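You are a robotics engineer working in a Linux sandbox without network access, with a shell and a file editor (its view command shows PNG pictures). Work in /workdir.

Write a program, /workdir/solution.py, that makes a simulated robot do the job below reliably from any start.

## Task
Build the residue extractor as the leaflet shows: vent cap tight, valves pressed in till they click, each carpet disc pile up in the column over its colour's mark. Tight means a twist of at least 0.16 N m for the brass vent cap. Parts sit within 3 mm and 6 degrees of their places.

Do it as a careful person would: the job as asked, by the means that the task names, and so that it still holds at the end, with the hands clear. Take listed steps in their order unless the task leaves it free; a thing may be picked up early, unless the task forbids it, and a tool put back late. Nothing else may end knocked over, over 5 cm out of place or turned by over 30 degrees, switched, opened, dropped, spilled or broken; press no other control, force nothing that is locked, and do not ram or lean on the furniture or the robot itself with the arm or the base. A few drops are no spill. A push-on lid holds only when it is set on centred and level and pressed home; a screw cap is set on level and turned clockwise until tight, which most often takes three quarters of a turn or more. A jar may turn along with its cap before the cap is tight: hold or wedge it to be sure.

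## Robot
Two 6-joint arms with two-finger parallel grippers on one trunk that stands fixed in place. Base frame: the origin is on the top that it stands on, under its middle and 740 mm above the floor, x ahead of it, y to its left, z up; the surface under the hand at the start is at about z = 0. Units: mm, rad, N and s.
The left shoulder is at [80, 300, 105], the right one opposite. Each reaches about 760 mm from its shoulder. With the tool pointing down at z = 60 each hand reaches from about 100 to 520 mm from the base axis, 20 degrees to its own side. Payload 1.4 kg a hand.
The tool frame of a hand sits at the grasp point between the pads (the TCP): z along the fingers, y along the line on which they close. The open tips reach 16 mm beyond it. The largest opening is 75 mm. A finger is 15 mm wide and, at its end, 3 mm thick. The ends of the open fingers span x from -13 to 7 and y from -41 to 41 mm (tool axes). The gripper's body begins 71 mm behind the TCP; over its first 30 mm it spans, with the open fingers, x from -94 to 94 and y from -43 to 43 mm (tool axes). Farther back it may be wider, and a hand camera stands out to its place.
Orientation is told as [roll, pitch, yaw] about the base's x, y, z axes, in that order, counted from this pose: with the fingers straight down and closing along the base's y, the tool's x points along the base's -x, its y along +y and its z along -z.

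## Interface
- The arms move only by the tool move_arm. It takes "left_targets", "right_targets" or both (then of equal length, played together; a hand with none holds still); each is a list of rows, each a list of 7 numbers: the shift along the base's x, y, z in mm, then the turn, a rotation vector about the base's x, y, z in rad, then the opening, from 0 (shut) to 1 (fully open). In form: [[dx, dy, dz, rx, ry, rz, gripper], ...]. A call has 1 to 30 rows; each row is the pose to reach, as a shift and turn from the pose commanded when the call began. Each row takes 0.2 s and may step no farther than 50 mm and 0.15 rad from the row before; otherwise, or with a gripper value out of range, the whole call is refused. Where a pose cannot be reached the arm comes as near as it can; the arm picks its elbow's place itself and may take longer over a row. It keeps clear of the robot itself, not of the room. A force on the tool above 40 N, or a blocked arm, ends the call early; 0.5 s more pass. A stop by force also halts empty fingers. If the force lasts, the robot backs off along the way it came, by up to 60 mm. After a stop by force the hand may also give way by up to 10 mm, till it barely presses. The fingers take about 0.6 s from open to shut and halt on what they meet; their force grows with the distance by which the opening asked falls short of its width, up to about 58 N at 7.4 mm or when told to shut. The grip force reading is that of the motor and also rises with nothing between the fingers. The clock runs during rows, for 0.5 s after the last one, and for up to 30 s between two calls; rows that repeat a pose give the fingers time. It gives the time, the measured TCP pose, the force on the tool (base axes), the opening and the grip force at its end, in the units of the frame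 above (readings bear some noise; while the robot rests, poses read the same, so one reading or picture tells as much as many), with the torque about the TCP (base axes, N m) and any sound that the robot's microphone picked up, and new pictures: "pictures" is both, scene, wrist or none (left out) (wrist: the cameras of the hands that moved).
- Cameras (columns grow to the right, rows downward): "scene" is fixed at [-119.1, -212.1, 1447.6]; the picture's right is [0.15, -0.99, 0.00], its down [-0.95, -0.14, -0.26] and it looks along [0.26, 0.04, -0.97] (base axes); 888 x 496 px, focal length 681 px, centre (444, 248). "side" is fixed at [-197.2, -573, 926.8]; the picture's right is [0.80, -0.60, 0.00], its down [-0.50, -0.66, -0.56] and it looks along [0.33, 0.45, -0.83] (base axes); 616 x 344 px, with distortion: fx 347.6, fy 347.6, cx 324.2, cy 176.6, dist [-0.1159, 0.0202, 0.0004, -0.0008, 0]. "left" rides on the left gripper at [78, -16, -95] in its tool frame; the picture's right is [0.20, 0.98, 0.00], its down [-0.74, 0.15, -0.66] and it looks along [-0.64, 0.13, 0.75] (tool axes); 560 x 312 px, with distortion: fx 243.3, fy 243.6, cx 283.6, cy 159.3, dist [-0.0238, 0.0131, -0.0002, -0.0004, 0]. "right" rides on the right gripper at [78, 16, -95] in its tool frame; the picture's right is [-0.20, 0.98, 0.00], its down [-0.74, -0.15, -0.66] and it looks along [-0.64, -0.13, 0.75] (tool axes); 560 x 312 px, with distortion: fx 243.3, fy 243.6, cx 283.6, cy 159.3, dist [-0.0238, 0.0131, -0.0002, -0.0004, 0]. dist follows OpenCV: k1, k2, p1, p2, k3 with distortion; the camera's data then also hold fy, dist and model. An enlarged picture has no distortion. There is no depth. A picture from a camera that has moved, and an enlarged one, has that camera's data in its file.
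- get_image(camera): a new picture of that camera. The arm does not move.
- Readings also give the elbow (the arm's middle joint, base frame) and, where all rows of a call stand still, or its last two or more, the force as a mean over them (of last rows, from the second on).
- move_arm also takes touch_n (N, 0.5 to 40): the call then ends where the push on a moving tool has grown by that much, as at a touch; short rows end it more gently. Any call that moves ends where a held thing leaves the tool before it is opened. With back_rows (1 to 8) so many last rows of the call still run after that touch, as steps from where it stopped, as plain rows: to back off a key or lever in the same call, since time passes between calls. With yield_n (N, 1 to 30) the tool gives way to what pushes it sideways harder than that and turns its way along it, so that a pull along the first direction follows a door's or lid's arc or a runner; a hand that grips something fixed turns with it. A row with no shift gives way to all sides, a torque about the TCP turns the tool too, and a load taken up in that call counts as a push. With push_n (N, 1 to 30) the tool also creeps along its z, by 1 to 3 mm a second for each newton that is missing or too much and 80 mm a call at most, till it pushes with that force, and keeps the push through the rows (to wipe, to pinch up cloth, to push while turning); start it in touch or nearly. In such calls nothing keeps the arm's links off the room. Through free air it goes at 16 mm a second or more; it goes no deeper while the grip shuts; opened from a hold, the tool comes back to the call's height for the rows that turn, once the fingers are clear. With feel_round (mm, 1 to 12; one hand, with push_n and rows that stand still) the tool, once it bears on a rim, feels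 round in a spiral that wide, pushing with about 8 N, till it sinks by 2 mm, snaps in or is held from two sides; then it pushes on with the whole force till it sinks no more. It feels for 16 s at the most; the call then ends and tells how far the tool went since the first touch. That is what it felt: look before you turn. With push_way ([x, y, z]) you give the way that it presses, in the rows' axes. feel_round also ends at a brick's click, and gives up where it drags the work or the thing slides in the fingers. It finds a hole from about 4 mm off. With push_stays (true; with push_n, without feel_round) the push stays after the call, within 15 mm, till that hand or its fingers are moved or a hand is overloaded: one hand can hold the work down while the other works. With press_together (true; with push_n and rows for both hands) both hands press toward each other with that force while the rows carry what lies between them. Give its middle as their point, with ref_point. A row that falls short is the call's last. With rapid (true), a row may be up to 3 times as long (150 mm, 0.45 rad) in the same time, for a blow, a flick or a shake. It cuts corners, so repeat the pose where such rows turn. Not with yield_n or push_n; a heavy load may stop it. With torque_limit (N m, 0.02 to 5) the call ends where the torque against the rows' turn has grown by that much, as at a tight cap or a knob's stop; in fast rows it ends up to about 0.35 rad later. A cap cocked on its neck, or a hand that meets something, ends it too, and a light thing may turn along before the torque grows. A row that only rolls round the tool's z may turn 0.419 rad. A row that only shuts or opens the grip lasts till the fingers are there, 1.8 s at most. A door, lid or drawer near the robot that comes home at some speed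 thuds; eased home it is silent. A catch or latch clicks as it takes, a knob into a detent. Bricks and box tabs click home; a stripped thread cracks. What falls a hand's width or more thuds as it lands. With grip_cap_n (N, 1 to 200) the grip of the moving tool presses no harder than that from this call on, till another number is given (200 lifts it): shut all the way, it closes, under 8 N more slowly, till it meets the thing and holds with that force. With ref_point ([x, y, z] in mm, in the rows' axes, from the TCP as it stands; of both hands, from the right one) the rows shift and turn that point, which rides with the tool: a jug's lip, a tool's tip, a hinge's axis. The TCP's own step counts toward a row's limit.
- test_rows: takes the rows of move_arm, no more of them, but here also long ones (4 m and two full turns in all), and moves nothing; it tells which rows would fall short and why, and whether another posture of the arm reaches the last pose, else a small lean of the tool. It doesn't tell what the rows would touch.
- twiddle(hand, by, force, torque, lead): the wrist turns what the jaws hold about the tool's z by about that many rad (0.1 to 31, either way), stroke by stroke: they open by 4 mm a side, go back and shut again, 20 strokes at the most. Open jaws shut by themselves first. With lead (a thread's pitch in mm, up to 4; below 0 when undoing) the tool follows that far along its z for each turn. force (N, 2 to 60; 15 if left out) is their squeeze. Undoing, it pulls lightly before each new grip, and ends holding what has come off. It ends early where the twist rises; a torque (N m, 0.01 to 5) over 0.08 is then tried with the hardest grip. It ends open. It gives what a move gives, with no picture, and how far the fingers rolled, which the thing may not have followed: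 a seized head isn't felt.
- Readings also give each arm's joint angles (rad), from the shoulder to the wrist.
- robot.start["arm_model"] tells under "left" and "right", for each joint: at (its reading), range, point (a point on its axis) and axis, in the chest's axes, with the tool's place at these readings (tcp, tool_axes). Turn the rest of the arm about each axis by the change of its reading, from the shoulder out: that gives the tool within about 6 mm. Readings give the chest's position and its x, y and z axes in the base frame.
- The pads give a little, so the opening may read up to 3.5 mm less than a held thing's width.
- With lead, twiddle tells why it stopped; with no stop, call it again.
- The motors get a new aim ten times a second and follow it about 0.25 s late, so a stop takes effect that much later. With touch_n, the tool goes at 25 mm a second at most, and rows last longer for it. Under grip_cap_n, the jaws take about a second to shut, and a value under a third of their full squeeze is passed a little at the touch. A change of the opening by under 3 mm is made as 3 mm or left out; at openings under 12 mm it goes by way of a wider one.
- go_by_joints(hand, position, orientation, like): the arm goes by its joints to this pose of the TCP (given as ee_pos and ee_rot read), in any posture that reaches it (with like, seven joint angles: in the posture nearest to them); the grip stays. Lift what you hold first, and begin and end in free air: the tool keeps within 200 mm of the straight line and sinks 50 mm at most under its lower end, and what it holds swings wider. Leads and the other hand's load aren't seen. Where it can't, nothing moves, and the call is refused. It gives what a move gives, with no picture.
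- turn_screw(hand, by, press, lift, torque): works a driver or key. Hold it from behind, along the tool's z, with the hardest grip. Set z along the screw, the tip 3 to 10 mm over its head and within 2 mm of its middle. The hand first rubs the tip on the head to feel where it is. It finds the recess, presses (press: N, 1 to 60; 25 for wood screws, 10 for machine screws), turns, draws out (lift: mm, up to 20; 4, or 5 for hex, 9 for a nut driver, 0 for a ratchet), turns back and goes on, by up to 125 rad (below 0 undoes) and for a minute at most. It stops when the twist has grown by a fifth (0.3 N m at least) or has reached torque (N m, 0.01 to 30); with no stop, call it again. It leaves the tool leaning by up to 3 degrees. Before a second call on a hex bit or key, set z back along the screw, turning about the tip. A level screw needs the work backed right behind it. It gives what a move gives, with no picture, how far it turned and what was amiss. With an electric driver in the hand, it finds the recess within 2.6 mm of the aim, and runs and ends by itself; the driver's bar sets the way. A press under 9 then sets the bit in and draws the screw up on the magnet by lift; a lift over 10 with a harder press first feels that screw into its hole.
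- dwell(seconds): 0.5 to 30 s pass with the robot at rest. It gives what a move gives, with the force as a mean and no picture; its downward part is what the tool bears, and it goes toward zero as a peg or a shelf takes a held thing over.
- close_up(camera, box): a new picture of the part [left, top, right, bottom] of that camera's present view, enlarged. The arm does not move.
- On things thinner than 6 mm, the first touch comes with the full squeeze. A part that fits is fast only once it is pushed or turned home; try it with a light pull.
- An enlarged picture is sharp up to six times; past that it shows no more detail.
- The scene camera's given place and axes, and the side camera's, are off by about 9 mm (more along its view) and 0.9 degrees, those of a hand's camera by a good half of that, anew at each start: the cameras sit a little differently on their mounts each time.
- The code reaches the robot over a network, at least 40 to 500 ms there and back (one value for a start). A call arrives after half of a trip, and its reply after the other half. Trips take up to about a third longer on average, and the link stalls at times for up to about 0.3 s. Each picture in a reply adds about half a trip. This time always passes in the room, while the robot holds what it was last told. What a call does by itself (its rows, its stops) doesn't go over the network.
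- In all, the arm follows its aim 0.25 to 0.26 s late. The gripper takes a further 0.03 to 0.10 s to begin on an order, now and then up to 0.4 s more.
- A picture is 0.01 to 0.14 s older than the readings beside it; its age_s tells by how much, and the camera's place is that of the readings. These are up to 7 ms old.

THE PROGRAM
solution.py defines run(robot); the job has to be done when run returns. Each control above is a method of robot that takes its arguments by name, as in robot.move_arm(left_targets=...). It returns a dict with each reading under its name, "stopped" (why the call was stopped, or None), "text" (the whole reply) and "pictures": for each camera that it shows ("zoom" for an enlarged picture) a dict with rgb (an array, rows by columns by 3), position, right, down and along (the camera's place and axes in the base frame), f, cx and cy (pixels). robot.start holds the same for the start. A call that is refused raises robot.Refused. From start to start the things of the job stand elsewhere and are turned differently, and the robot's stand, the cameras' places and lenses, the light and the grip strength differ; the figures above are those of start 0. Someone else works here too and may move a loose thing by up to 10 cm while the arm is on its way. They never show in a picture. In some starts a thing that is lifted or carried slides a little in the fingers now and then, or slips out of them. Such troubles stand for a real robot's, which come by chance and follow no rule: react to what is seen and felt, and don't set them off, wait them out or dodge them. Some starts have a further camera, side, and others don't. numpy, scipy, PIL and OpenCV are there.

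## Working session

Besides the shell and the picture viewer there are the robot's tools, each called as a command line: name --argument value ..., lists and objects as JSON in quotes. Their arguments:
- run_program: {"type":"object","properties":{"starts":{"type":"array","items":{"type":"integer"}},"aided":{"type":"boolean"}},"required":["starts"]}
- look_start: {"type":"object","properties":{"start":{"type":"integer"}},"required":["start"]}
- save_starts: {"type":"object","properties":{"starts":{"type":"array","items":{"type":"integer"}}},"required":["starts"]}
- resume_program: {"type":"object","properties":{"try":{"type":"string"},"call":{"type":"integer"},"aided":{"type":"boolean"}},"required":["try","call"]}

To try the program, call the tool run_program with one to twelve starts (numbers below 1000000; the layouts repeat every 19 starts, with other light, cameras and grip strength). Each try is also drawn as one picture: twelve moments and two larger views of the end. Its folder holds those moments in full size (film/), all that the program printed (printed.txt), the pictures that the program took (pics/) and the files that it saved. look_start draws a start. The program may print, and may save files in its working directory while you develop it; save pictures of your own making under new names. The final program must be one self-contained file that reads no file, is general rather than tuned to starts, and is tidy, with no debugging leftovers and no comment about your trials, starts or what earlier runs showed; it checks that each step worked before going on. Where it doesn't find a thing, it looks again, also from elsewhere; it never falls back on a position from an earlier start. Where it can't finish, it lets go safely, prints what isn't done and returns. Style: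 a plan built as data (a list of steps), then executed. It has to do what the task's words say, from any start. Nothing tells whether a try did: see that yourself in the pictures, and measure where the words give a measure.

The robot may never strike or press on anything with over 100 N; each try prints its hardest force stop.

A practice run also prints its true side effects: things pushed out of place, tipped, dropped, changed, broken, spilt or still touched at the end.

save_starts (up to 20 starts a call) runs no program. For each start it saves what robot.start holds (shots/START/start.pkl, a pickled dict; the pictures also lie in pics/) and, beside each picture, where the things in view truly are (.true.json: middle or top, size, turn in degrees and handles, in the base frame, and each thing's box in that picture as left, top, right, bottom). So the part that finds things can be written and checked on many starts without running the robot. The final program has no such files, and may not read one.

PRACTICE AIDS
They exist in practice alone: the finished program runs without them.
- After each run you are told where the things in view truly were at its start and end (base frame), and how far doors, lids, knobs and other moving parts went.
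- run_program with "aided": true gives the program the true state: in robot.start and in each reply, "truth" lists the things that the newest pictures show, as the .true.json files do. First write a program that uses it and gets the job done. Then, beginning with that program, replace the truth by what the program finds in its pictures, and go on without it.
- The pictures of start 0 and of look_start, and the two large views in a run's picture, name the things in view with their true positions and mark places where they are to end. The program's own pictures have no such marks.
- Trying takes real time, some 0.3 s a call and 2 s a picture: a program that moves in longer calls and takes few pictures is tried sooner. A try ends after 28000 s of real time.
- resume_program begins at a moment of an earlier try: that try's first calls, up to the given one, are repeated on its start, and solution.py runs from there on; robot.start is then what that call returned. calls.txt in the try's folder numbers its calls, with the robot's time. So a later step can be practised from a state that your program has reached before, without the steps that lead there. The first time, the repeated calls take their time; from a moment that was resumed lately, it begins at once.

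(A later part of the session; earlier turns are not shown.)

```bash
cd /workdir; cat src/p1_geometry.py src/p2_shapes.py src/p3_parts.py
```

```text
"""Builds the residue extractor with two soft-jointed arms.

Every part has a wire-and-solid model. Fitting those models to the edges in
the pictures feeds one Kalman filter, which holds the poses of the parts, of
the cameras and the errors of the joint readings. The job is a list of steps;
for each of them a grasp and a path are searched in that picture of the table,
and the hand camera steers the last millimetres and checks the outcome.
Lengths are in mm, angles in rad, poses are 4 x 4 matrices in the base frame.
"""
import itertools
import math
from dataclasses import dataclass
from functools import cached_property, lru_cache

import cv2
import numpy as np
from scipy.spatial import ConvexHull
from scipy.spatial.transform import Rotation

norm = np.linalg.norm
UP = np.array([0.0, 0.0, 1.0])


# ---------------------------------------------------------------- geometry

def frame(place=(0, 0, 0), axes=None):
    pose = np.eye(4)
    pose[:3, 3] = place
    if axes is not None:
        pose[:3, :3] = axes
    return pose


def turn(axis, angle):
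    """The pose that turns about x, y or z (axis 0, 1 or 2)."""
    pose, i, j = np.eye(4), (axis + 1) % 3, (axis + 2) % 3
    pose[i, i] = pose[j, j] = math.cos(angle)
    pose[j, i] = math.sin(angle)
    pose[i, j] = -pose[j, i]
    return pose


def inverse(pose):
    return frame(-pose[:3, :3].T @ pose[:3, 3], pose[:3, :3].T)


def carry(pose, points):
    return np.asarray(points, float) @ pose[:3, :3].T + pose[:3, 3]


def shifted(pose, offset):
    return frame(offset) @ pose


def unit(vector):
    return np.asarray(vector, float) / (norm(vector) + 1e-12)


def rotation(vector):
    return cv2.Rodrigues(np.array(vector, float))[0]


def rotation_vector(axes):
    return Rotation.from_matrix(axes).as_rotvec()


def swing(start, end):
    """The smallest rotation that takes one direction to another."""
    axis = np.cross(start, end)
    angle = math.atan2(norm(axis), np.dot(start, end))
    if norm(axis) < 1e-9:
        axis = np.cross(start, [0.6, 0.8, 0.01])
    return rotation(unit(axis) * angle)


def angle_between(a, b):
    return math.atan2(norm(np.cross(a, b)), np.dot(a, b))


def nudged(pose, twist, pivot):
    """The pose turned by twist[3:] about the pivot and shifted by twist[:3]."""
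    axes = rotation(twist[3:])
    return frame(pivot + twist[:3] - axes @ pivot, axes) @ pose


def twist_between(start, end, pivot):
    """The twist about the pivot that nudges one pose into the other."""
    move = end @ inverse(start)
    return np.r_[carry(move, pivot) - pivot, rotation_vector(move[:3, :3])]


def cross_matrix(v):
    return np.array([[0, -v[2], v[1]], [v[2], 0, -v[0]], [-v[1], v[0], 0]])


def spaced(start, end, step):
    """Evenly spaced points after start, up to and including end."""
    start, end = np.asarray(start, float), np.asarray(end, float)
    count = max(1, math.ceil(np.max(np.abs(end - start) / step)))
    return start + (end - start) * np.arange(1, count + 1)[:, None] / count


# -------------------------------------------------------------- kinematics

SIDES = {"left": 1, "right": -1}
FINGERS_DOWN = np.diag([-1.0, 1.0, -1.0])
JOINT_AXES = (2, 1, 1, 1, 0, 2)
LINKS = ((20, 0, 0), (0, 0, 264), (-60, 0, 245), (0, 0, 74), (0, 0, 0), (44, 0, 166.3))
JOINT_LOW = np.array([-2.583, -1.535, 0.035, -1.535, -1.535, -2.059])
JOINT_HIGH = np.array([2.583, 2.059, 3.054, 1.535, 1.535, 2.059])


def arm_root(side):
    return np.array([60.0, 300.0 * side, 105.0])


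def joint_frames(side, joints):
    """The frame after each of the six joints, then that of the tool."""
    pose, frames = frame(arm_root(side)), []
    for axis, angle, link in zip(JOINT_AXES, joints, LINKS):
        pose = pose @ turn(axis, angle)
        frames.append(pose)
        pose = pose @ frame(link)
    return frames + [pose]


def tool_pose(side, joints):
    return joint_frames(side, joints)[-1]


def joint_twists(side, joints, point):
    """How a point on the tool shifts and turns with each joint (6 x 6)."""
    frames = np.array(joint_frames(side, joints)[:6])
    axes = frames[range(6), :3, JOINT_AXES]
    return np.c_[np.cross(axes, point - frames[:, :3, 3]), axes].T


def solve_joints(side, poses):
    """Joint angles for one tool pose or an array of them; NaN out of reach."""
    axes = poses[..., :3, :3]
    wrist = poses[..., :3, 3] - axes @ LINKS[5] - arm_root(side)
    swivel = np.arctan2(wrist[..., 1], wrist[..., 0])
    cos, sin = np.cos(swivel)[..., None], np.sin(swivel)[..., None]
    ahead = cos * axes[..., 0, :] + sin * axes[..., 1, :]
    across = cos * axes[..., 1, :] - sin * axes[..., 0, :]
    pitch = (np.arctan2(ahead[..., 2], axes[..., 2, 2]) + 0.5) % (2 * np.pi) - 0.5
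    out = np.hypot(wrist[..., 0], wrist[..., 1]) - LINKS[0][0] - LINKS[3][2] * np.sin(pitch)
    high = wrist[..., 2] - LINKS[3][2] * np.cos(pitch)
    upper, fore = LINKS[1][2], norm(LINKS[2])
    with np.errstate(invalid="ignore"):
        bend = np.arccos((out ** 2 + high ** 2 - upper ** 2 - fore ** 2) / (2 * upper * fore))
    shoulder = np.arctan2(out, high) - np.arctan2(fore * np.sin(bend), upper + fore * np.cos(bend))
    elbow = bend - math.atan2(LINKS[2][0], LINKS[2][2])
    return np.stack([swivel, shoulder, elbow, pitch - shoulder - elbow,
                     -np.arcsin(np.clip(across[..., 2], -1, 1)),
                     np.arctan2(across[..., 0], across[..., 1])], axis=-1)


def joint_room(joints):
    """How far the joints are from their nearest stop; negative beyond it."""
    room = np.minimum(joints - JOINT_LOW, JOINT_HIGH - joints).min(axis=-1)
    return np.nan_to_num(room, nan=-1.0)
# ------------------------------------------------------------------ shapes

FACES = 18
EDGE_STEP = 0.4


def carry_balls(pose, balls):
    return np.c_[carry(pose, balls[:, :3]), balls[:, 3]]


class Solids:
    """Convex solids, each as its faces' planes and a ball around it."""

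    def __init__(self, planes, balls, opaque):
        self.planes, self.balls, self.opaque = planes, balls, opaque

    @staticmethod
    def hull(corners, opaque=True):
        corners = np.asarray(corners, float)
        normals = np.unique(ConvexHull(corners).equations[:, :3].round(4) + 0.0, axis=0)
        bevels = [unit(a + b) for a, b in itertools.combinations(normals, 2) if abs(a @ b) < 0.8]
        normals = np.vstack([normals, *bevels])[:FACES]
        planes = np.c_[normals, -(corners @ normals.T).max(0)]
        middle = (corners.min(0) + corners.max(0)) / 2
        ball = np.r_[middle, norm(corners - middle, axis=1).max()]
        return Solids(np.resize(planes, (1, FACES, 4)), ball[None], np.array([opaque]))

    @staticmethod
    def join(groups):
        empty = Solids(np.zeros((0, FACES, 4)), np.zeros((0, 4)), np.zeros(0, bool))
        fields = [(g.planes, g.balls, g.opaque) for g in [empty, *groups]]
        return Solids(*map(np.concatenate, zip(*fields)))

    def pick(self, mask):
        return Solids(self.planes[mask], self.balls[mask], self.opaque[mask])

    def moved(self, pose):
        return Solids(self.planes @ inverse(pose), carry_balls(pose, self.balls), self.opaque)

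    def grown(self, by):
        return Solids(self.planes - [0, 0, 0, by], self.balls + [0, 0, 0, by], self.opaque)

    def heights(self, points):
        """The height of each point over each face: faces x solids x points."""
        planes = self.planes.transpose(1, 0, 2).reshape(-1, 4).astype(np.float32)
        heights = planes[:, :3] @ points.T.astype(np.float32) + planes[:, 3:]
        return heights.reshape(FACES, -1, len(points))

    def clearance(self, balls, limit=40.0):
        """The least distance from a cluster of balls to the solids, up to a limit."""
        low = (balls[:, :3] - balls[:, 3:]).min(0)
        high = (balls[:, :3] + balls[:, 3:]).max(0)
        centres = self.balls[:, :3]
        near = norm(centres - np.clip(centres, low, high), axis=1) < self.balls[:, 3] + limit
        if not near.any():
            return limit
        return min(limit, float((self.pick(near).heights(balls[:, :3]).max(0) - balls[:, 3]).min()))

    def hide(self, points, eye):
        """Which of the points the opaque solids hide from the eye."""
        if not len(points):
            return np.zeros(0, bool)
        middle = points.mean(0)
        reach, sight = norm(points - middle, axis=1).max(), eye - middle
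        along = np.clip((self.balls[:, :3] - middle) @ sight / (sight @ sight), 0, 1)
        apart = norm(self.balls[:, :3] - middle - along[:, None] * sight, axis=1)
        near = self.pick(self.opaque & (apart < self.balls[:, 3] + reach * (1 - along)))
        if not len(near.balls):
            return np.zeros(len(points), bool)
        start = near.heights(points)
        fall = start - near.heights(eye[None]) + np.float32(1e-7)
        crossing = start / fall
        enter = np.where(fall > 0, crossing, 0).max(0)
        leave = np.where(fall < 0, crossing, 1).min(0)
        return (np.maximum(enter, 0) < np.minimum(leave, 1)).any(0)


class Shape:
    """A rigid thing: the edges that show in pictures, and its solid bulk."""

    def __init__(self):
        self.curves, self.flanks, self.pieces = [], [], []

    def line(self, *corners):
        for start, end in zip(corners, corners[1:]):
            points = spaced(start, end, EDGE_STEP)
            way = np.broadcast_to(unit(np.subtract(end, start)), points.shape)
            self.curves.append(np.c_[points - way * EDGE_STEP / 2, way])
        return self

    def rectangle(self, xs, ys, z):
        return self.line(*[(xs[i], ys[j], z) for i, j in ((0, 0), (1, 0), (1, 1), (0, 1), (0, 0))])

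    def rings(self, *rings, at=(0, 0)):
        for radius, z in rings:
            angle = np.arange(0, 2 * np.pi, EDGE_STEP / radius)
            cos, sin, zero = np.cos(angle), np.sin(angle), 0 * angle
            self.curves.append(np.c_[at[0] + radius * cos, at[1] + radius * sin, z + zero,
                                     -sin, cos, zero])
        return self

    def bulk(self, corners, opaque=True):
        self.pieces.append(Solids.hull(corners, opaque))
        return self

    def box(self, xs, ys, zs, opaque=True):
        return self.bulk(list(itertools.product(xs, ys, zs)), opaque)

    def frame_of_box(self, xs, ys, zs):
        for x, y in itertools.product(xs, ys):
            self.line((x, y, zs[0]), (x, y, zs[1]))
        return self.rectangle(xs, ys, zs[0]).rectangle(xs, ys, zs[1])

    def block(self, xs, ys, zs):
        return self.frame_of_box(xs, ys, zs).box(xs, ys, zs)

    def turned(self, *profile, at=(0, 0), opaque=True):
        """A body of revolution about z; the profile lists (radius, z) upwards."""
        angle = np.arange(16) * np.pi / 8
        for low, high in zip(profile, profile[1:]):
            if high[1] > low[1]:
                self.flanks.append((*at, *low, *high))
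                self.bulk([(at[0] + r * math.cos(a), at[1] + r * math.sin(a), z)
                           for r, z in (low, high) for a in angle], opaque)
        return self

    @cached_property
    def solids(self):
        return Solids.join(self.pieces)

    @cached_property
    def wires(self):
        return np.vstack(self.curves)

    @cached_property
    def balls(self):
        """Points spread over the outside, for keeping clear when it is carried."""
        points = np.vstack([self.edges(np.array(eye), 2.0)[0] for eye in ((1e4, 0, 0), (0, 1e4, 0))])
        cells = np.unique(np.floor(points / (3 + self.radius / 12)), axis=0, return_index=True)[1]
        return np.c_[points[cells], np.full(len(cells), 0.5)]

    @cached_property
    def middle(self):
        return (self.wires[:, :3].min(0) + self.wires[:, :3].max(0)) / 2

    @cached_property
    def radius(self):
        return norm(self.wires[:, :3] - self.middle, axis=1).max()

    def edges(self, eye, step):
        """Points and directions of the wires and of the outline as seen from the eye."""
        found = [self.wires[::max(1, round(step / EDGE_STEP))]]
        for x, y, r0, z0, r1, z1 in self.flanks:
            reach = r0 + (r1 - r0) * (eye[2] - z0) / (z1 - z0)
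            cos = reach / (math.hypot(eye[0] - x, eye[1] - y) + 1e-9)
            if abs(cos) > 0.98:
                continue
            count = max(2, round((z1 - z0) / max(step, EDGE_STEP)))
            along = (np.arange(count)[:, None] + 0.5) / count
            for sign in (-1, 1):
                angle = math.atan2(eye[1] - y, eye[0] - x) + sign * math.acos(cos)
                out = np.array([math.cos(angle), math.sin(angle), 0])
                way = out * (r1 - r0) + UP * (z1 - z0)
                points = (x, y, z0) + out * r0 + along * way
                found.append(np.c_[points, np.broadcast_to(unit(way), points.shape)])
        found = np.vstack(found)
        return found[:, :3], found[:, 3:]
# ------------------------------------------------------------------- parts
# A part's frame lies in the middle of its underside, z up as it is installed.

STATIONS = (-60, -20, 20, 60)
DECK = 14.5
TANK_RIM = 86.7
STUB = (140.0, 0.0, 91.4)
RACK_FLOOR, RACK_RIM = 3.2, 24.8
LID_LIP, PORT_TOP = 8.0, 41.0
VALVE_SPIGOT, VALVE_TOP = 11.0, 34.0
CUP_FLOOR, CUP_RIM = 56.0, 66.5


def base_shape():
    shape = Shape().block((-104.6, 165), (-67.3, 43.3), (0, DECK))
    shape.block((96.2, 158), (-19.4, 19.4), (DECK, 49.2)).box((105, 150), (-38, -19), (DECK, 56))
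    shape.frame_of_box((-96, 96), (-37, 37), (DECK, TANK_RIM))
    shape.rectangle((-90, 90), (-31, 31), TANK_RIM)
    for sign in (-1, 1):
        shape.box((-96, 96), (31 * sign, 37 * sign), (DECK, TANK_RIM), opaque=False)
        shape.box((90 * sign, 96 * sign), (-37, 37), (DECK, TANK_RIM), opaque=False)
    for x in STATIONS:
        shape.rectangle((x - 13.1, x + 13.1), (-62.1, -43.9), DECK)
    return shape.turned((6.6, 49.2), (6.6, 80), (3.8, 80), (3.8, STUB[2]), at=STUB[:2])


def rack_shape():
    shape = Shape().block((-88.9, 88.9), (-29.8, 29.8), (0, RACK_FLOOR))
    shape.block((-2.8, 2.8), (-13.4, 13.4), (RACK_FLOOR, 61.7))
    for x in STATIONS:
        shape.turned((14.7, RACK_FLOOR), (14.7, RACK_RIM), at=(x, 0))
        shape.rings((14.7, RACK_FLOOR), (14.7, RACK_RIM), (11.4, RACK_RIM), at=(x, 0))
    return shape


def lid_shape():
    shape = Shape().block((-95.9, 95.9), (-36.9, 36.9), (LID_LIP, 13.5))
    shape.block((-83.4, 83.4), (-13.8, 13.8), (13.5, 27.7)).box((-89, 89), (-30, 30), (0, LID_LIP))
    for x in STATIONS:
        shape.turned((7.7, 27.7), (7.7, PORT_TOP), at=(x, 0))
        shape.rings((7.7, 27.7), (7.7, PORT_TOP - 0.3), (5.3, PORT_TOP), at=(x, 0))
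    return shape


def valve_shape():
    shape = Shape().turned((3.9, 1.5), (3.9, VALVE_SPIGOT), (9.4, VALVE_SPIGOT), (9.5, VALVE_TOP))
    return shape.rings((2.6, 0), (9.4, VALVE_SPIGOT), (9.6, 19), (9.5, VALVE_TOP), (4.5, VALVE_TOP))


def column_shape():
    shape = Shape().turned((3.4, 1), (3.4, 13), (9.5, 19), (9.5, 47.4), (14.4, 54.6), (14.4, CUP_RIM))
    return shape.rings((2.5, 0), (9.5, 21.3), (9.5, 37.2), (14.4, 57), (14.4, CUP_RIM - 0.4),
                       (11.1, CUP_RIM))


def vial_shape():
    shape = Shape().turned((11, 0), (11, 36.4), opaque=False).turned((11, 36.4), (11, 47.5))
    shape.turned((11, 47.5), (11, 56), opaque=False)
    return shape.rings((11, 0), (11, 36.4), (11, 47.5), (11, 56))


def disc_shape():
    shape = Shape().turned((10.45, 0), (10.45, 2.5), (9.6, 2.5), (9.6, 12.5))
    return shape.rings((10.45, 0), (10.45, 2.5), (9.4, 12.6))


def cap_shape():
    shape = Shape().turned((13.7, 0), (13.6, 16.6))
    return shape.rings((13.7, 0), (13.7, 12.9), (13.5, 16.6))


def plate_shape():
    shape = Shape().block((-102.2, 102.2), (-49.8, 49.8), (0, 7.5))
    for at in itertools.product((-81, -27, 27, 81), (-28.2, 28.2)):
        shape.turned((8.8, 7.5), (8.8, 19.2), at=at).rings((8.8, 19), (4.4, 19.2), at=at)
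    return shape


SHAPES = {"base": base_shape(), "rack": rack_shape(), "lid": lid_shape(), "valve": valve_shape(),
          "column": column_shape(), "vial": vial_shape(), "disc": disc_shape(), "cap": cap_shape(),
          "plate": plate_shape()}
```

```bash
cd /workdir; cat src/p4_vision.py src/p5_body.py
```

```text
# ------------------------------------------------------- fitting to pictures

def camera_pose(picture):
    left, _, right = np.linalg.svd(np.c_[picture["right"], picture["down"], picture["along"]])
    return frame(picture["position"], left @ right)


class View:
    """An undistorted picture, and the node of the camera that took it."""

    def __init__(self, picture, camera):
        self.camera, self.focal = camera, float(picture["f"])
        self.centre = np.array([picture["cx"], picture["cy"]]) - 0.5
        image = np.ascontiguousarray(picture["rgb"][:, :, :3])
        self.size = np.array(image.shape[1::-1])
        if "dist" in picture:
            ideal = np.array([[self.focal, 0, self.centre[0]], [0, self.focal, self.centre[1]], [0, 0, 1]])
            real = ideal.copy()
            real[1, 1] = picture["fy"]
            maps = cv2.initUndistortRectifyMap(real, np.array(picture["dist"]), None, ideal,
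                                               image.shape[1::-1], cv2.CV_32FC1)
            image = cv2.remap(image, *maps, cv2.INTER_CUBIC, borderMode=cv2.BORDER_REPLICATE)
        self.image = image
        self.smooth = cv2.GaussianBlur(image.astype(np.float32), (0, 0), 0.8)
        self.levels = {}

    @property
    def eye(self):
        return self.camera.pose[:3, 3]

    def project(self, points):
        """Pixels and depths of points."""
        local = carry(inverse(self.camera.pose), points)
        return local[..., :2] / np.maximum(local[..., 2:], 5) * self.focal + self.centre, local[..., 2]

    def rays(self, pixels):
        flat = (np.asarray(pixels, float) - self.centre) / self.focal
        return np.concatenate([flat, np.ones_like(flat[..., :1])], -1) @ self.camera.pose[:3, :3].T

    def inside(self, pixels, border=3):
        return ((pixels > border) & (pixels < self.size - 1 - border)).all(-1)

    def scale(self, point):
        """Pixels per mm at a point."""
        return self.focal / max(60.0, float(self.project(point)[1]))

    def level(self, shrink):
        """The picture shrunk by a whole factor: colours, edge directions, noise."""
        if shrink not in self.levels:
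            small = self.smooth
            if shrink > 1:
                width, height = self.size // shrink
                small = cv2.resize(small[:height * shrink, :width * shrink], (width, height),
                                   interpolation=cv2.INTER_AREA)
                small = cv2.GaussianBlur(small, (0, 0), 0.6)
            gx, gy = (cv2.Sobel(small, -1, *order, scale=1 / 8) for order in ((1, 0), (0, 1)))
            xx, yy, xy = (cv2.transform(g, np.full((1, 3), 1 / 3)) for g in (gx * gx, gy * gy, gx * gy))
            noise = 0.6 + 1.6 * math.sqrt(np.percentile((xx + yy)[::4, ::4], 40))
            ways = np.dstack([xx - yy, 2 * xy]) / (xx + yy + noise ** 2)[..., None]
            self.levels[shrink] = small, cv2.GaussianBlur(ways, (0, 0), 0.8), noise
        return self.levels[shrink]

    def edge_peaks(self, pixels, normals, reach, shrink):
        """Offsets and weights of the edges met along each normal."""
        image, ways, noise = self.level(shrink)
        half = math.ceil(reach / shrink) + 2
        steps = np.arange(-half, half + 1)
        places = ((pixels + 0.5) / shrink - 0.5)[:, None] + normals[:, None] * steps[:, None]
        along = normals[:, None, ::-1] * [-1.3, 1.3]
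        profile = sum(sample(image, places + side * along) for side in (-1, 0, 1)) / 3
        slope = np.sqrt(((profile[:, 2:] - profile[:, :-2]) ** 2).mean(2)) / 2
        before, peak, after = slope[:, :-2], slope[:, 1:-1], slope[:, 2:]
        way = sample(ways, places[:, 2:-2])
        agreement = (way * doubled(normals)[:, None]).sum(2) / (norm(way, axis=2) + 1e-6)
        weights = ((peak >= before) & (peak > after)) * peak ** 2 / (peak ** 2 + noise ** 2)
        weights *= np.clip(2 * agreement - 1, 0, 1) * (0.8 + 0.12 * np.log1p(peak))
        fraction = np.clip(0.5 * (before - after) / (before - 2 * peak + after - 1e-6), -0.5, 0.5)
        return (steps[2:-2] + fraction) * shrink, weights


def sample(image, pixels):
    return cv2.remap(image, pixels.astype(np.float32), None, cv2.INTER_LINEAR,
                     borderMode=cv2.BORDER_REPLICATE)


def doubled(normals):
    """Directions with their angle doubled, so that opposite ones are equal."""
    x, y = normals[..., 0], normals[..., 1]
    return np.stack([x * x - y * y, 2 * x * y], -1).astype(np.float32)


def shift_scores(ways, pixels, normals, reach):
    """How well the edges agree with the picture at each shift up to the reach."""
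    planes = [cv2.copyMakeBorder(ways[..., i], *[reach] * 4, cv2.BORDER_CONSTANT) for i in (0, 1)]
    side = 2 * reach + 1
    scores = np.zeros((side, side), np.float32)
    corners = np.clip(np.round(pixels).astype(int), 0, np.array(ways.shape[1::-1]) - 1)
    for (x, y), (a, b) in zip(corners, doubled(normals)):
        scores += a * planes[0][y:y + side, x:x + side] + b * planes[1][y:y + side, x:x + side]
    return scores / len(pixels)


def peaks(scores, count, apart):
    """The highest local maxima of a map as (value, column, row)."""
    top = cv2.dilate(scores, np.ones((2 * apart + 1,) * 2, np.uint8))
    rows, columns = np.nonzero((scores >= top) & (scores > 0))
    order = np.argsort(-scores[rows, columns])[:count]
    return [(float(scores[rows[i], columns[i]]), columns[i], rows[i]) for i in order]


class Trace:
    """The edges of a shape that a view can see, as points with image normals."""

    def __init__(self, view, shape, pose, blockers, spacing=4.0, most=360):
        self.view, self.pivot = view, carry(pose, shape.middle)
        step = spacing / view.scale(self.pivot)
        points, ways = shape.edges(carry(inverse(pose), view.eye), step)
        points, ways = carry(pose, points), ways @ pose[:3, :3].T
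        pixels, depths = view.project(points)
        run = view.project(points + 0.1 * ways)[0] - pixels
        length = norm(run, axis=1)
        seen = np.flatnonzero(view.inside(pixels) & (depths > 20) & (length * depths > 0.03 * view.focal))
        seen = seen[::1 + len(seen) // (2 * most)]
        seen = seen[~shape.solids.moved(pose).grown(-0.3).hide(points[seen], view.eye)]
        bare = len(seen)
        seen = seen[~blockers.hide(points[seen], view.eye)]
        self.open_share = len(seen) / max(bare, 1)
        self.points, self.pixels = points[seen], pixels[seen]
        self.normals = run[seen, ::-1] * [1, -1] / length[seen, None]

    def __len__(self):
        return len(self.points)

    def motion(self):
        """Pixel motion of each point with a twist about the pivot (n x 2 x 6)."""
        camera = self.view.camera.pose
        local = carry(inverse(camera), self.points)
        slant = local[:, :2, None] / local[:, 2:, None]
        shift = (camera[:3, :2].T - slant * camera[:3, 2]) * self.view.focal / local[:, 2:, None]
        return np.concatenate([shift, np.cross((self.points - self.pivot)[:, None], shift)], 2)


@dataclass
class Fit:
    """A fitted pose, the share of edges found, and the information behind it."""
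    pose: np.ndarray
    support: float = 0.0
    count: int = 0
    twist: np.ndarray = None
    information: np.ndarray = None
    pull: np.ndarray = None
    surprise: float = 0.0

    @property
    def merit(self):
        return self.support - 0.004 * self.surprise


def rough_twists(trace, prior, count):
    """Likely starts for a fit, and their blur: a search within the prior."""
    motion = trace.motion()
    centroid = motion.mean(0)
    spread = centroid @ prior @ centroid.T + np.eye(2) * 1e-3
    extent = float(norm(trace.pixels.std(0)))
    reach = 3.2 * math.sqrt(np.linalg.eigvalsh(spread)[1])
    shrink = int(np.clip(round(min(extent / 22, reach / 6)), 1, 4))
    gain = prior @ centroid.T @ np.linalg.inv(spread)
    values, vectors = np.linalg.eigh(prior - gain @ centroid @ prior)
    rest = vectors * np.sqrt(np.maximum(values, 0))
    _, sizes, modes = np.linalg.svd(np.einsum("ni,nij->nj", trace.normals, motion) @ rest, False)
    grids = []
    for size, most in zip(sizes / math.sqrt(len(trace)), (4, 1)):
        steps = min(most, int(2.2 * size / (1.8 * shrink) + 0.4))
        grids.append(np.arange(-steps, steps + 1) * 2.2 / (steps + 0.5))
    reach = int(np.clip(reach / shrink + 1, 2, 70))
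    shifts = np.moveaxis(np.mgrid[-reach:reach + 1, -reach:reach + 1][::-1], 0, -1) * shrink
    cost = np.einsum("...i,ij,...j", shifts, np.linalg.inv(spread + np.eye(2) * shrink ** 2), shifts)
    some, found = slice(None, None, 1 + len(trace) // 110), []
    for mix in itertools.product(*grids):
        twist = rest @ (modes[:2].T @ mix)
        pixels = (trace.pixels[some] + motion[some] @ twist + 0.5) / shrink - 0.5
        scores = shift_scores(trace.view.level(shrink)[1], pixels, trace.normals[some], reach)
        scores *= np.exp(-0.012 * (cost + np.dot(mix, mix))).astype(np.float32)
        found += [(value, shifts[y, x], twist + gain @ shifts[y, x]) for value, x, y in peaks(scores, count, 2)]
    chosen = []
    for value, shift, twist in sorted(found, key=lambda item: -item[0]):
        if all(norm(shift - other) > 2.5 * shrink and value > 0.7 * best for best, other, _ in chosen):
            chosen.append((value, shift, twist))
    return [twist for _, _, twist in chosen[:count]] or [np.zeros(6)], 2.4 * shrink


def refine(view, shape, start, prior, blockers, twist, blur):
    """Draws the model's edges onto those of the picture, coarse to fine."""
    pivot, stiffness = carry(start, shape.middle), np.linalg.inv(prior)
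    finest = max(0.9, 0.22 * view.scale(pivot))
    blur = max(blur, 1.5 * finest)
    for width in [*np.geomspace(blur, finest, 1 + math.ceil(math.log(blur / finest) / 0.45)), finest]:
        trace = Trace(view, shape, nudged(start, twist, pivot), blockers)
        if len(trace) < 12:
            return Fit(start)
        slopes = np.einsum("ni,nij->nj", trace.normals, trace.motion())
        offsets, weights = view.edge_peaks(trace.pixels, trace.normals, 2.5 * width, max(1, int(width / 2.2)))
        change = np.zeros(6)
        for _ in range(3):
            at = slopes @ change
            match = weights * np.exp(-0.5 * ((offsets - at[:, None]) / width) ** 2)
            target = (match ** 3 * offsets).sum(1) / ((match ** 3).sum(1) + 1e-12)
            trust = np.minimum(match.max(1), 1)
            weighted = slopes.T * trust / (1.5 * width) ** 2
            information, pull = weighted @ slopes, weighted @ (target - at)
            step = np.linalg.solve(information + stiffness, pull - stiffness @ (twist + change))
            change, pull = change + step, pull - information @ step
        twist = twist + change
    return Fit(nudged(start, twist, pivot), float(trust.mean()), len(trace), twist, information,
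               pull, float(twist @ stiffness @ twist))


def fit_shape(view, shape, start, prior, blockers, tries=3):
    """The best fit of a shape near a starting pose with the given covariance."""
    trace = Trace(view, shape, start, blockers)
    if len(trace) < 12:
        return Fit(start)
    prior = prior + np.diag([1e-3] * 3 + [1e-7] * 3)
    twists, blur = rough_twists(trace, prior, tries)
    return max((refine(view, shape, start, prior, blockers, twist, blur) for twist in twists),
               key=lambda fit: fit.merit)


# ------------------------------------------------------------ Kalman filter

class Filter:
    """The joint covariance of the errors of all nodes."""

    def __init__(self):
        self.covariance, self.nodes = np.zeros((0, 0)), []

    def enrol(self, node, count):
        size = len(self.covariance)
        self.covariance = np.pad(self.covariance, (0, count))
        self.nodes.append(node)
        return slice(size, size + count)

    def fade(self, slot, sigmas, keep=0.0):
        """Keeps a share of what is known of some errors and renews the rest."""
        keep = np.broadcast_to(keep, len(sigmas))
        self.covariance[slot] *= keep[:, None]
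        self.covariance[:, slot] *= keep
        self.covariance[slot, slot] += np.diag(np.square(sigmas) * (1 - keep ** 2))

    def relation(self, node, camera, pivot):
        """How a node moves against a camera with the errors, and that covariance."""
        slopes = node.twists(pivot) - camera.twists(pivot)
        return slopes, slopes @ self.covariance @ slopes.T

    def absorb(self, node, camera, shape, fit):
        """Takes in a fit that began at the node's present pose."""
        start, eye = node.pose, camera.pose
        pivot = carry(start, shape.middle)
        slopes, prior = self.relation(node, camera, pivot)
        sight = pivot - eye[:3, 3]
        floor = np.diag([0.12 ** 2] * 3 + [(0.2 / shape.radius) ** 2] * 3)
        floor[:3, :3] += np.outer(sight, sight) * (0.06 / shape.radius) ** 2
        soften = np.linalg.inv(np.eye(6) + fit.information @ floor)
        information = soften @ fit.information
        gain = self.covariance @ slopes.T @ np.linalg.inv(np.eye(6) + information @ prior)
        errors = gain @ soften @ (fit.information @ fit.twist + fit.pull)
        self.correct(errors)
        reached = twist_between(start, eye @ inverse(camera.pose) @ node.pose, pivot)
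        self.correct(gain @ information @ (slopes @ errors - reached))
        self.covariance -= gain @ information @ slopes @ self.covariance
        self.covariance = (self.covariance + self.covariance.T) / 2

    def correct(self, errors):
        for node in self.nodes:
            node.correct(errors[node.slot])


class Node:
    """An uncertain pose, given relative to a parent node or to the base frame."""

    def __init__(self, estimator, pose, sigmas, parent=None, middle=(0, 0, 0)):
        self.estimator, self.middle = estimator, middle
        self.slot = estimator.enrol(self, 6)
        self.put(pose, sigmas, parent)

    def put(self, pose, sigmas, parent=None):
        """Starts afresh from a pose; the sigmas are along the parent's axes."""
        self.parent = parent
        self.local = inverse(parent.pose) @ pose if parent else pose
        self.estimator.fade(self.slot, sigmas)

    @property
    def pose(self):
        return self.parent.pose @ self.local if self.parent else self.local

    @property
    def centre(self):
        return carry(self.pose, self.middle)

    def twists(self, point):
        if self.parent:
            slopes, axes = self.parent.twists(point), self.parent.pose[:3, :3]
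        else:
            slopes, axes = np.zeros((6, len(self.estimator.covariance))), np.eye(3)
        slopes[:, self.slot] = np.block([[axes, cross_matrix(self.centre - point) @ axes],
                                         [np.zeros((3, 3)), axes]])
        return slopes

    def correct(self, twist):
        self.local = nudged(self.local, twist, carry(self.local, self.middle))


class Wrist:
    """The tool of an arm: its joint readings plus a model of their errors.

    The error of a joint is a sum of five terms: an offset, two that vary with
    the angle, the backlash, and a remainder that is forgotten as the arm moves.
    """

    USUAL = np.array([0.0, 0.4, 1.5, 1.0, 0.0, 0.0])
    SIGMAS = np.radians(np.outer([1.4, 1.3, 0.7, 0.05, 0.16], np.ones(6))).ravel()
    BACKLASH = math.radians(0.12)

    def __init__(self, estimator, side, joints):
        self.estimator, self.side, self.joints = estimator, side, joints
        self.play, self.weights = np.zeros(6), np.outer([0, 0, 0, -self.BACKLASH, 0], np.ones(6))
        self.slot = estimator.enrol(self, 30)
        estimator.fade(self.slot, self.SIGMAS)
        self.correct(np.zeros(30))

    def terms(self, joints):
        away = joints - self.USUAL
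        return np.array([np.ones(6), np.sin(away), 1 - np.cos(away), self.play, np.ones(6)])

    def error_at(self, joints):
        return (self.weights * self.terms(joints)).sum(0)

    def reading_for(self, angles):
        return angles - self.error_at(angles - self.error_at(angles))

    def read(self, joints):
        moved = joints - self.joints
        moved[np.abs(moved) < 0.0004] = 0
        keep = np.ones((5, 6))
        keep[4] = np.exp(-np.sqrt(np.abs(moved) / 0.15 + np.abs(moved).sum() / 3))
        self.estimator.fade(self.slot, self.SIGMAS, keep.ravel())
        self.joints, self.play = joints, np.clip(self.play + moved / self.BACKLASH / 2, -1, 1)
        self.correct((self.weights * (keep - 1)).ravel())

    def twists(self, point):
        slopes = np.zeros((6, len(self.estimator.covariance)))
        twists = joint_twists(self.side, self.angles, point)
        slopes[:, self.slot] = np.tile(twists, 5) * self.terms(self.joints).ravel()
        return slopes

    def correct(self, errors):
        self.weights = self.weights + errors.reshape(5, 6)
        self.angles = self.joints + self.error_at(self.joints)
        self.pose = tool_pose(self.side, self.angles)
# ------------------------------------------------------- the robot's own body

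FULL_OPENING = 75.0
FINGER_TIP, FINGER_FRONT = 15.5, 7.0


def finger_back(z):
    return np.interp(z, (-60, -50, -40, -20, 0, FINGER_TIP), (-96, -90, -66, -42, -20, -6))


def finger_thickness(z):
    return np.interp(z, (-60, -42, -12, FINGER_TIP), (27, 20, 7.7, 2.8))


@lru_cache(maxsize=64)
def finger_shape(opening):
    """The fingers as the hand's own camera sees them, in the tool frame."""
    tip, outer, knee = (5.8, 0.1, 14.3), (6.5, 2.8, 14.9), (6.6, 7.7, -13.4)
    heel, waist = (-6.4, 0.1, 14), [(6.6, 1.4, -13.4), (-29.2, 0.7, -13.4), (-29.2, 5, -13.4)]
    root = list(itertools.product((7, -70), (3, 28), (-62,)))
    shape = Shape().box((-98, 12), (-43, 43), (-86, -61))
    for sign in (-1, 1):
        def placed(*corners):
            return (np.array(corners) + [0, opening / 2, 0]) * [1, sign, 1]
        shape.line(*placed((6.9, 19.7, -43), knee, outer, tip, heel, (-36.3, 0.8, -22)))
        shape.bulk(placed(tip, outer, knee, heel, (-6.4, 2.8, 14), *waist))
        shape.bulk(placed(knee, *waist, *root))
    return shape


@lru_cache(maxsize=64)
def finger_balls(opening):
    balls = []
    for z in (14, 11, 7.5, 3.5, -1, -6, -12, -19, -28, -38, -50):
        radius = finger_thickness(z) / 2
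        back, front = finger_back(z) + radius, FINGER_FRONT - radius
        for x in (back, *spaced([back], [front], 2 * radius + 1)[:, 0]):
            balls += [(x, sign * (opening / 2 + radius), z, radius) for sign in (-1, 1)]
    return np.array(balls)


@lru_cache(maxsize=2)
def palm_balls(side):
    rail = [(x, y, -73, 16) for x in (-85, -64, -43, -22, -1) for y in (-31, -10, 10, 31)]
    motor = [(-44, 0, -105, 34), (-44, 0, -135, 34), (-86, 0, -98, 18), (-44, 0, -166, 40)]
    stalk = [(x, -side * x / 5, -121, 14) for x in (-5, 15, 35, 55)]
    return np.array(rail + motor + stalk + [(84, -17 * side, -108, 22)], float)


def link_balls(frames):
    """Balls along the upper arm (first five) and the forearm."""
    upper = [(0, 0, z, 42) for z in np.linspace(50, 264, 5)]
    fore = [(-60, 0, z, 38) for z in np.linspace(30, 245, 6)]
    return np.vstack([carry_balls(frames[1], np.array(upper)), carry_balls(frames[2], np.array(fore))])


def arm_balls(side, joints, opening):
    frames = joint_frames(side, joints)
    hand = np.vstack([palm_balls(side), finger_balls(round(opening))[-24:]])
    return np.vstack([link_balls(frames), carry_balls(frames[-1], hand)])


def ball_gap(one, other):
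    apart = norm(one[:, None, :3] - other[:, :3], axis=2)
    return float((apart - one[:, 3:] - other[:, 3]).min())


def ball_solids(balls):
    """Solids that enclose the balls."""
    planes = np.repeat(Shape().box((-1, 1), (-1, 1), (-1, 1)).solids.planes, len(balls), axis=0)
    planes[..., 3] = -np.einsum("nfi,ni->nf", planes[..., :3], balls[:, :3]) - balls[:, 3:]
    return Solids(planes, balls * [1, 1, 1, 1.25], np.ones(len(balls), bool))


def stand_shape():
    """The camera post and the feet of the arms."""
    shape = Shape().turned((47, 0), (47, 22), (30, 22), (30, 900))
    for side in SIDES.values():
        x, y, _ = arm_root(side)
        shape.box((x - 37, x + 37), (y - 101, y + 101), (0, 12))
        shape.turned((48, 0), (48, 75), (58, 75), (58, 145), at=(x, y))
    return shape


STAND = stand_shape().solids
```

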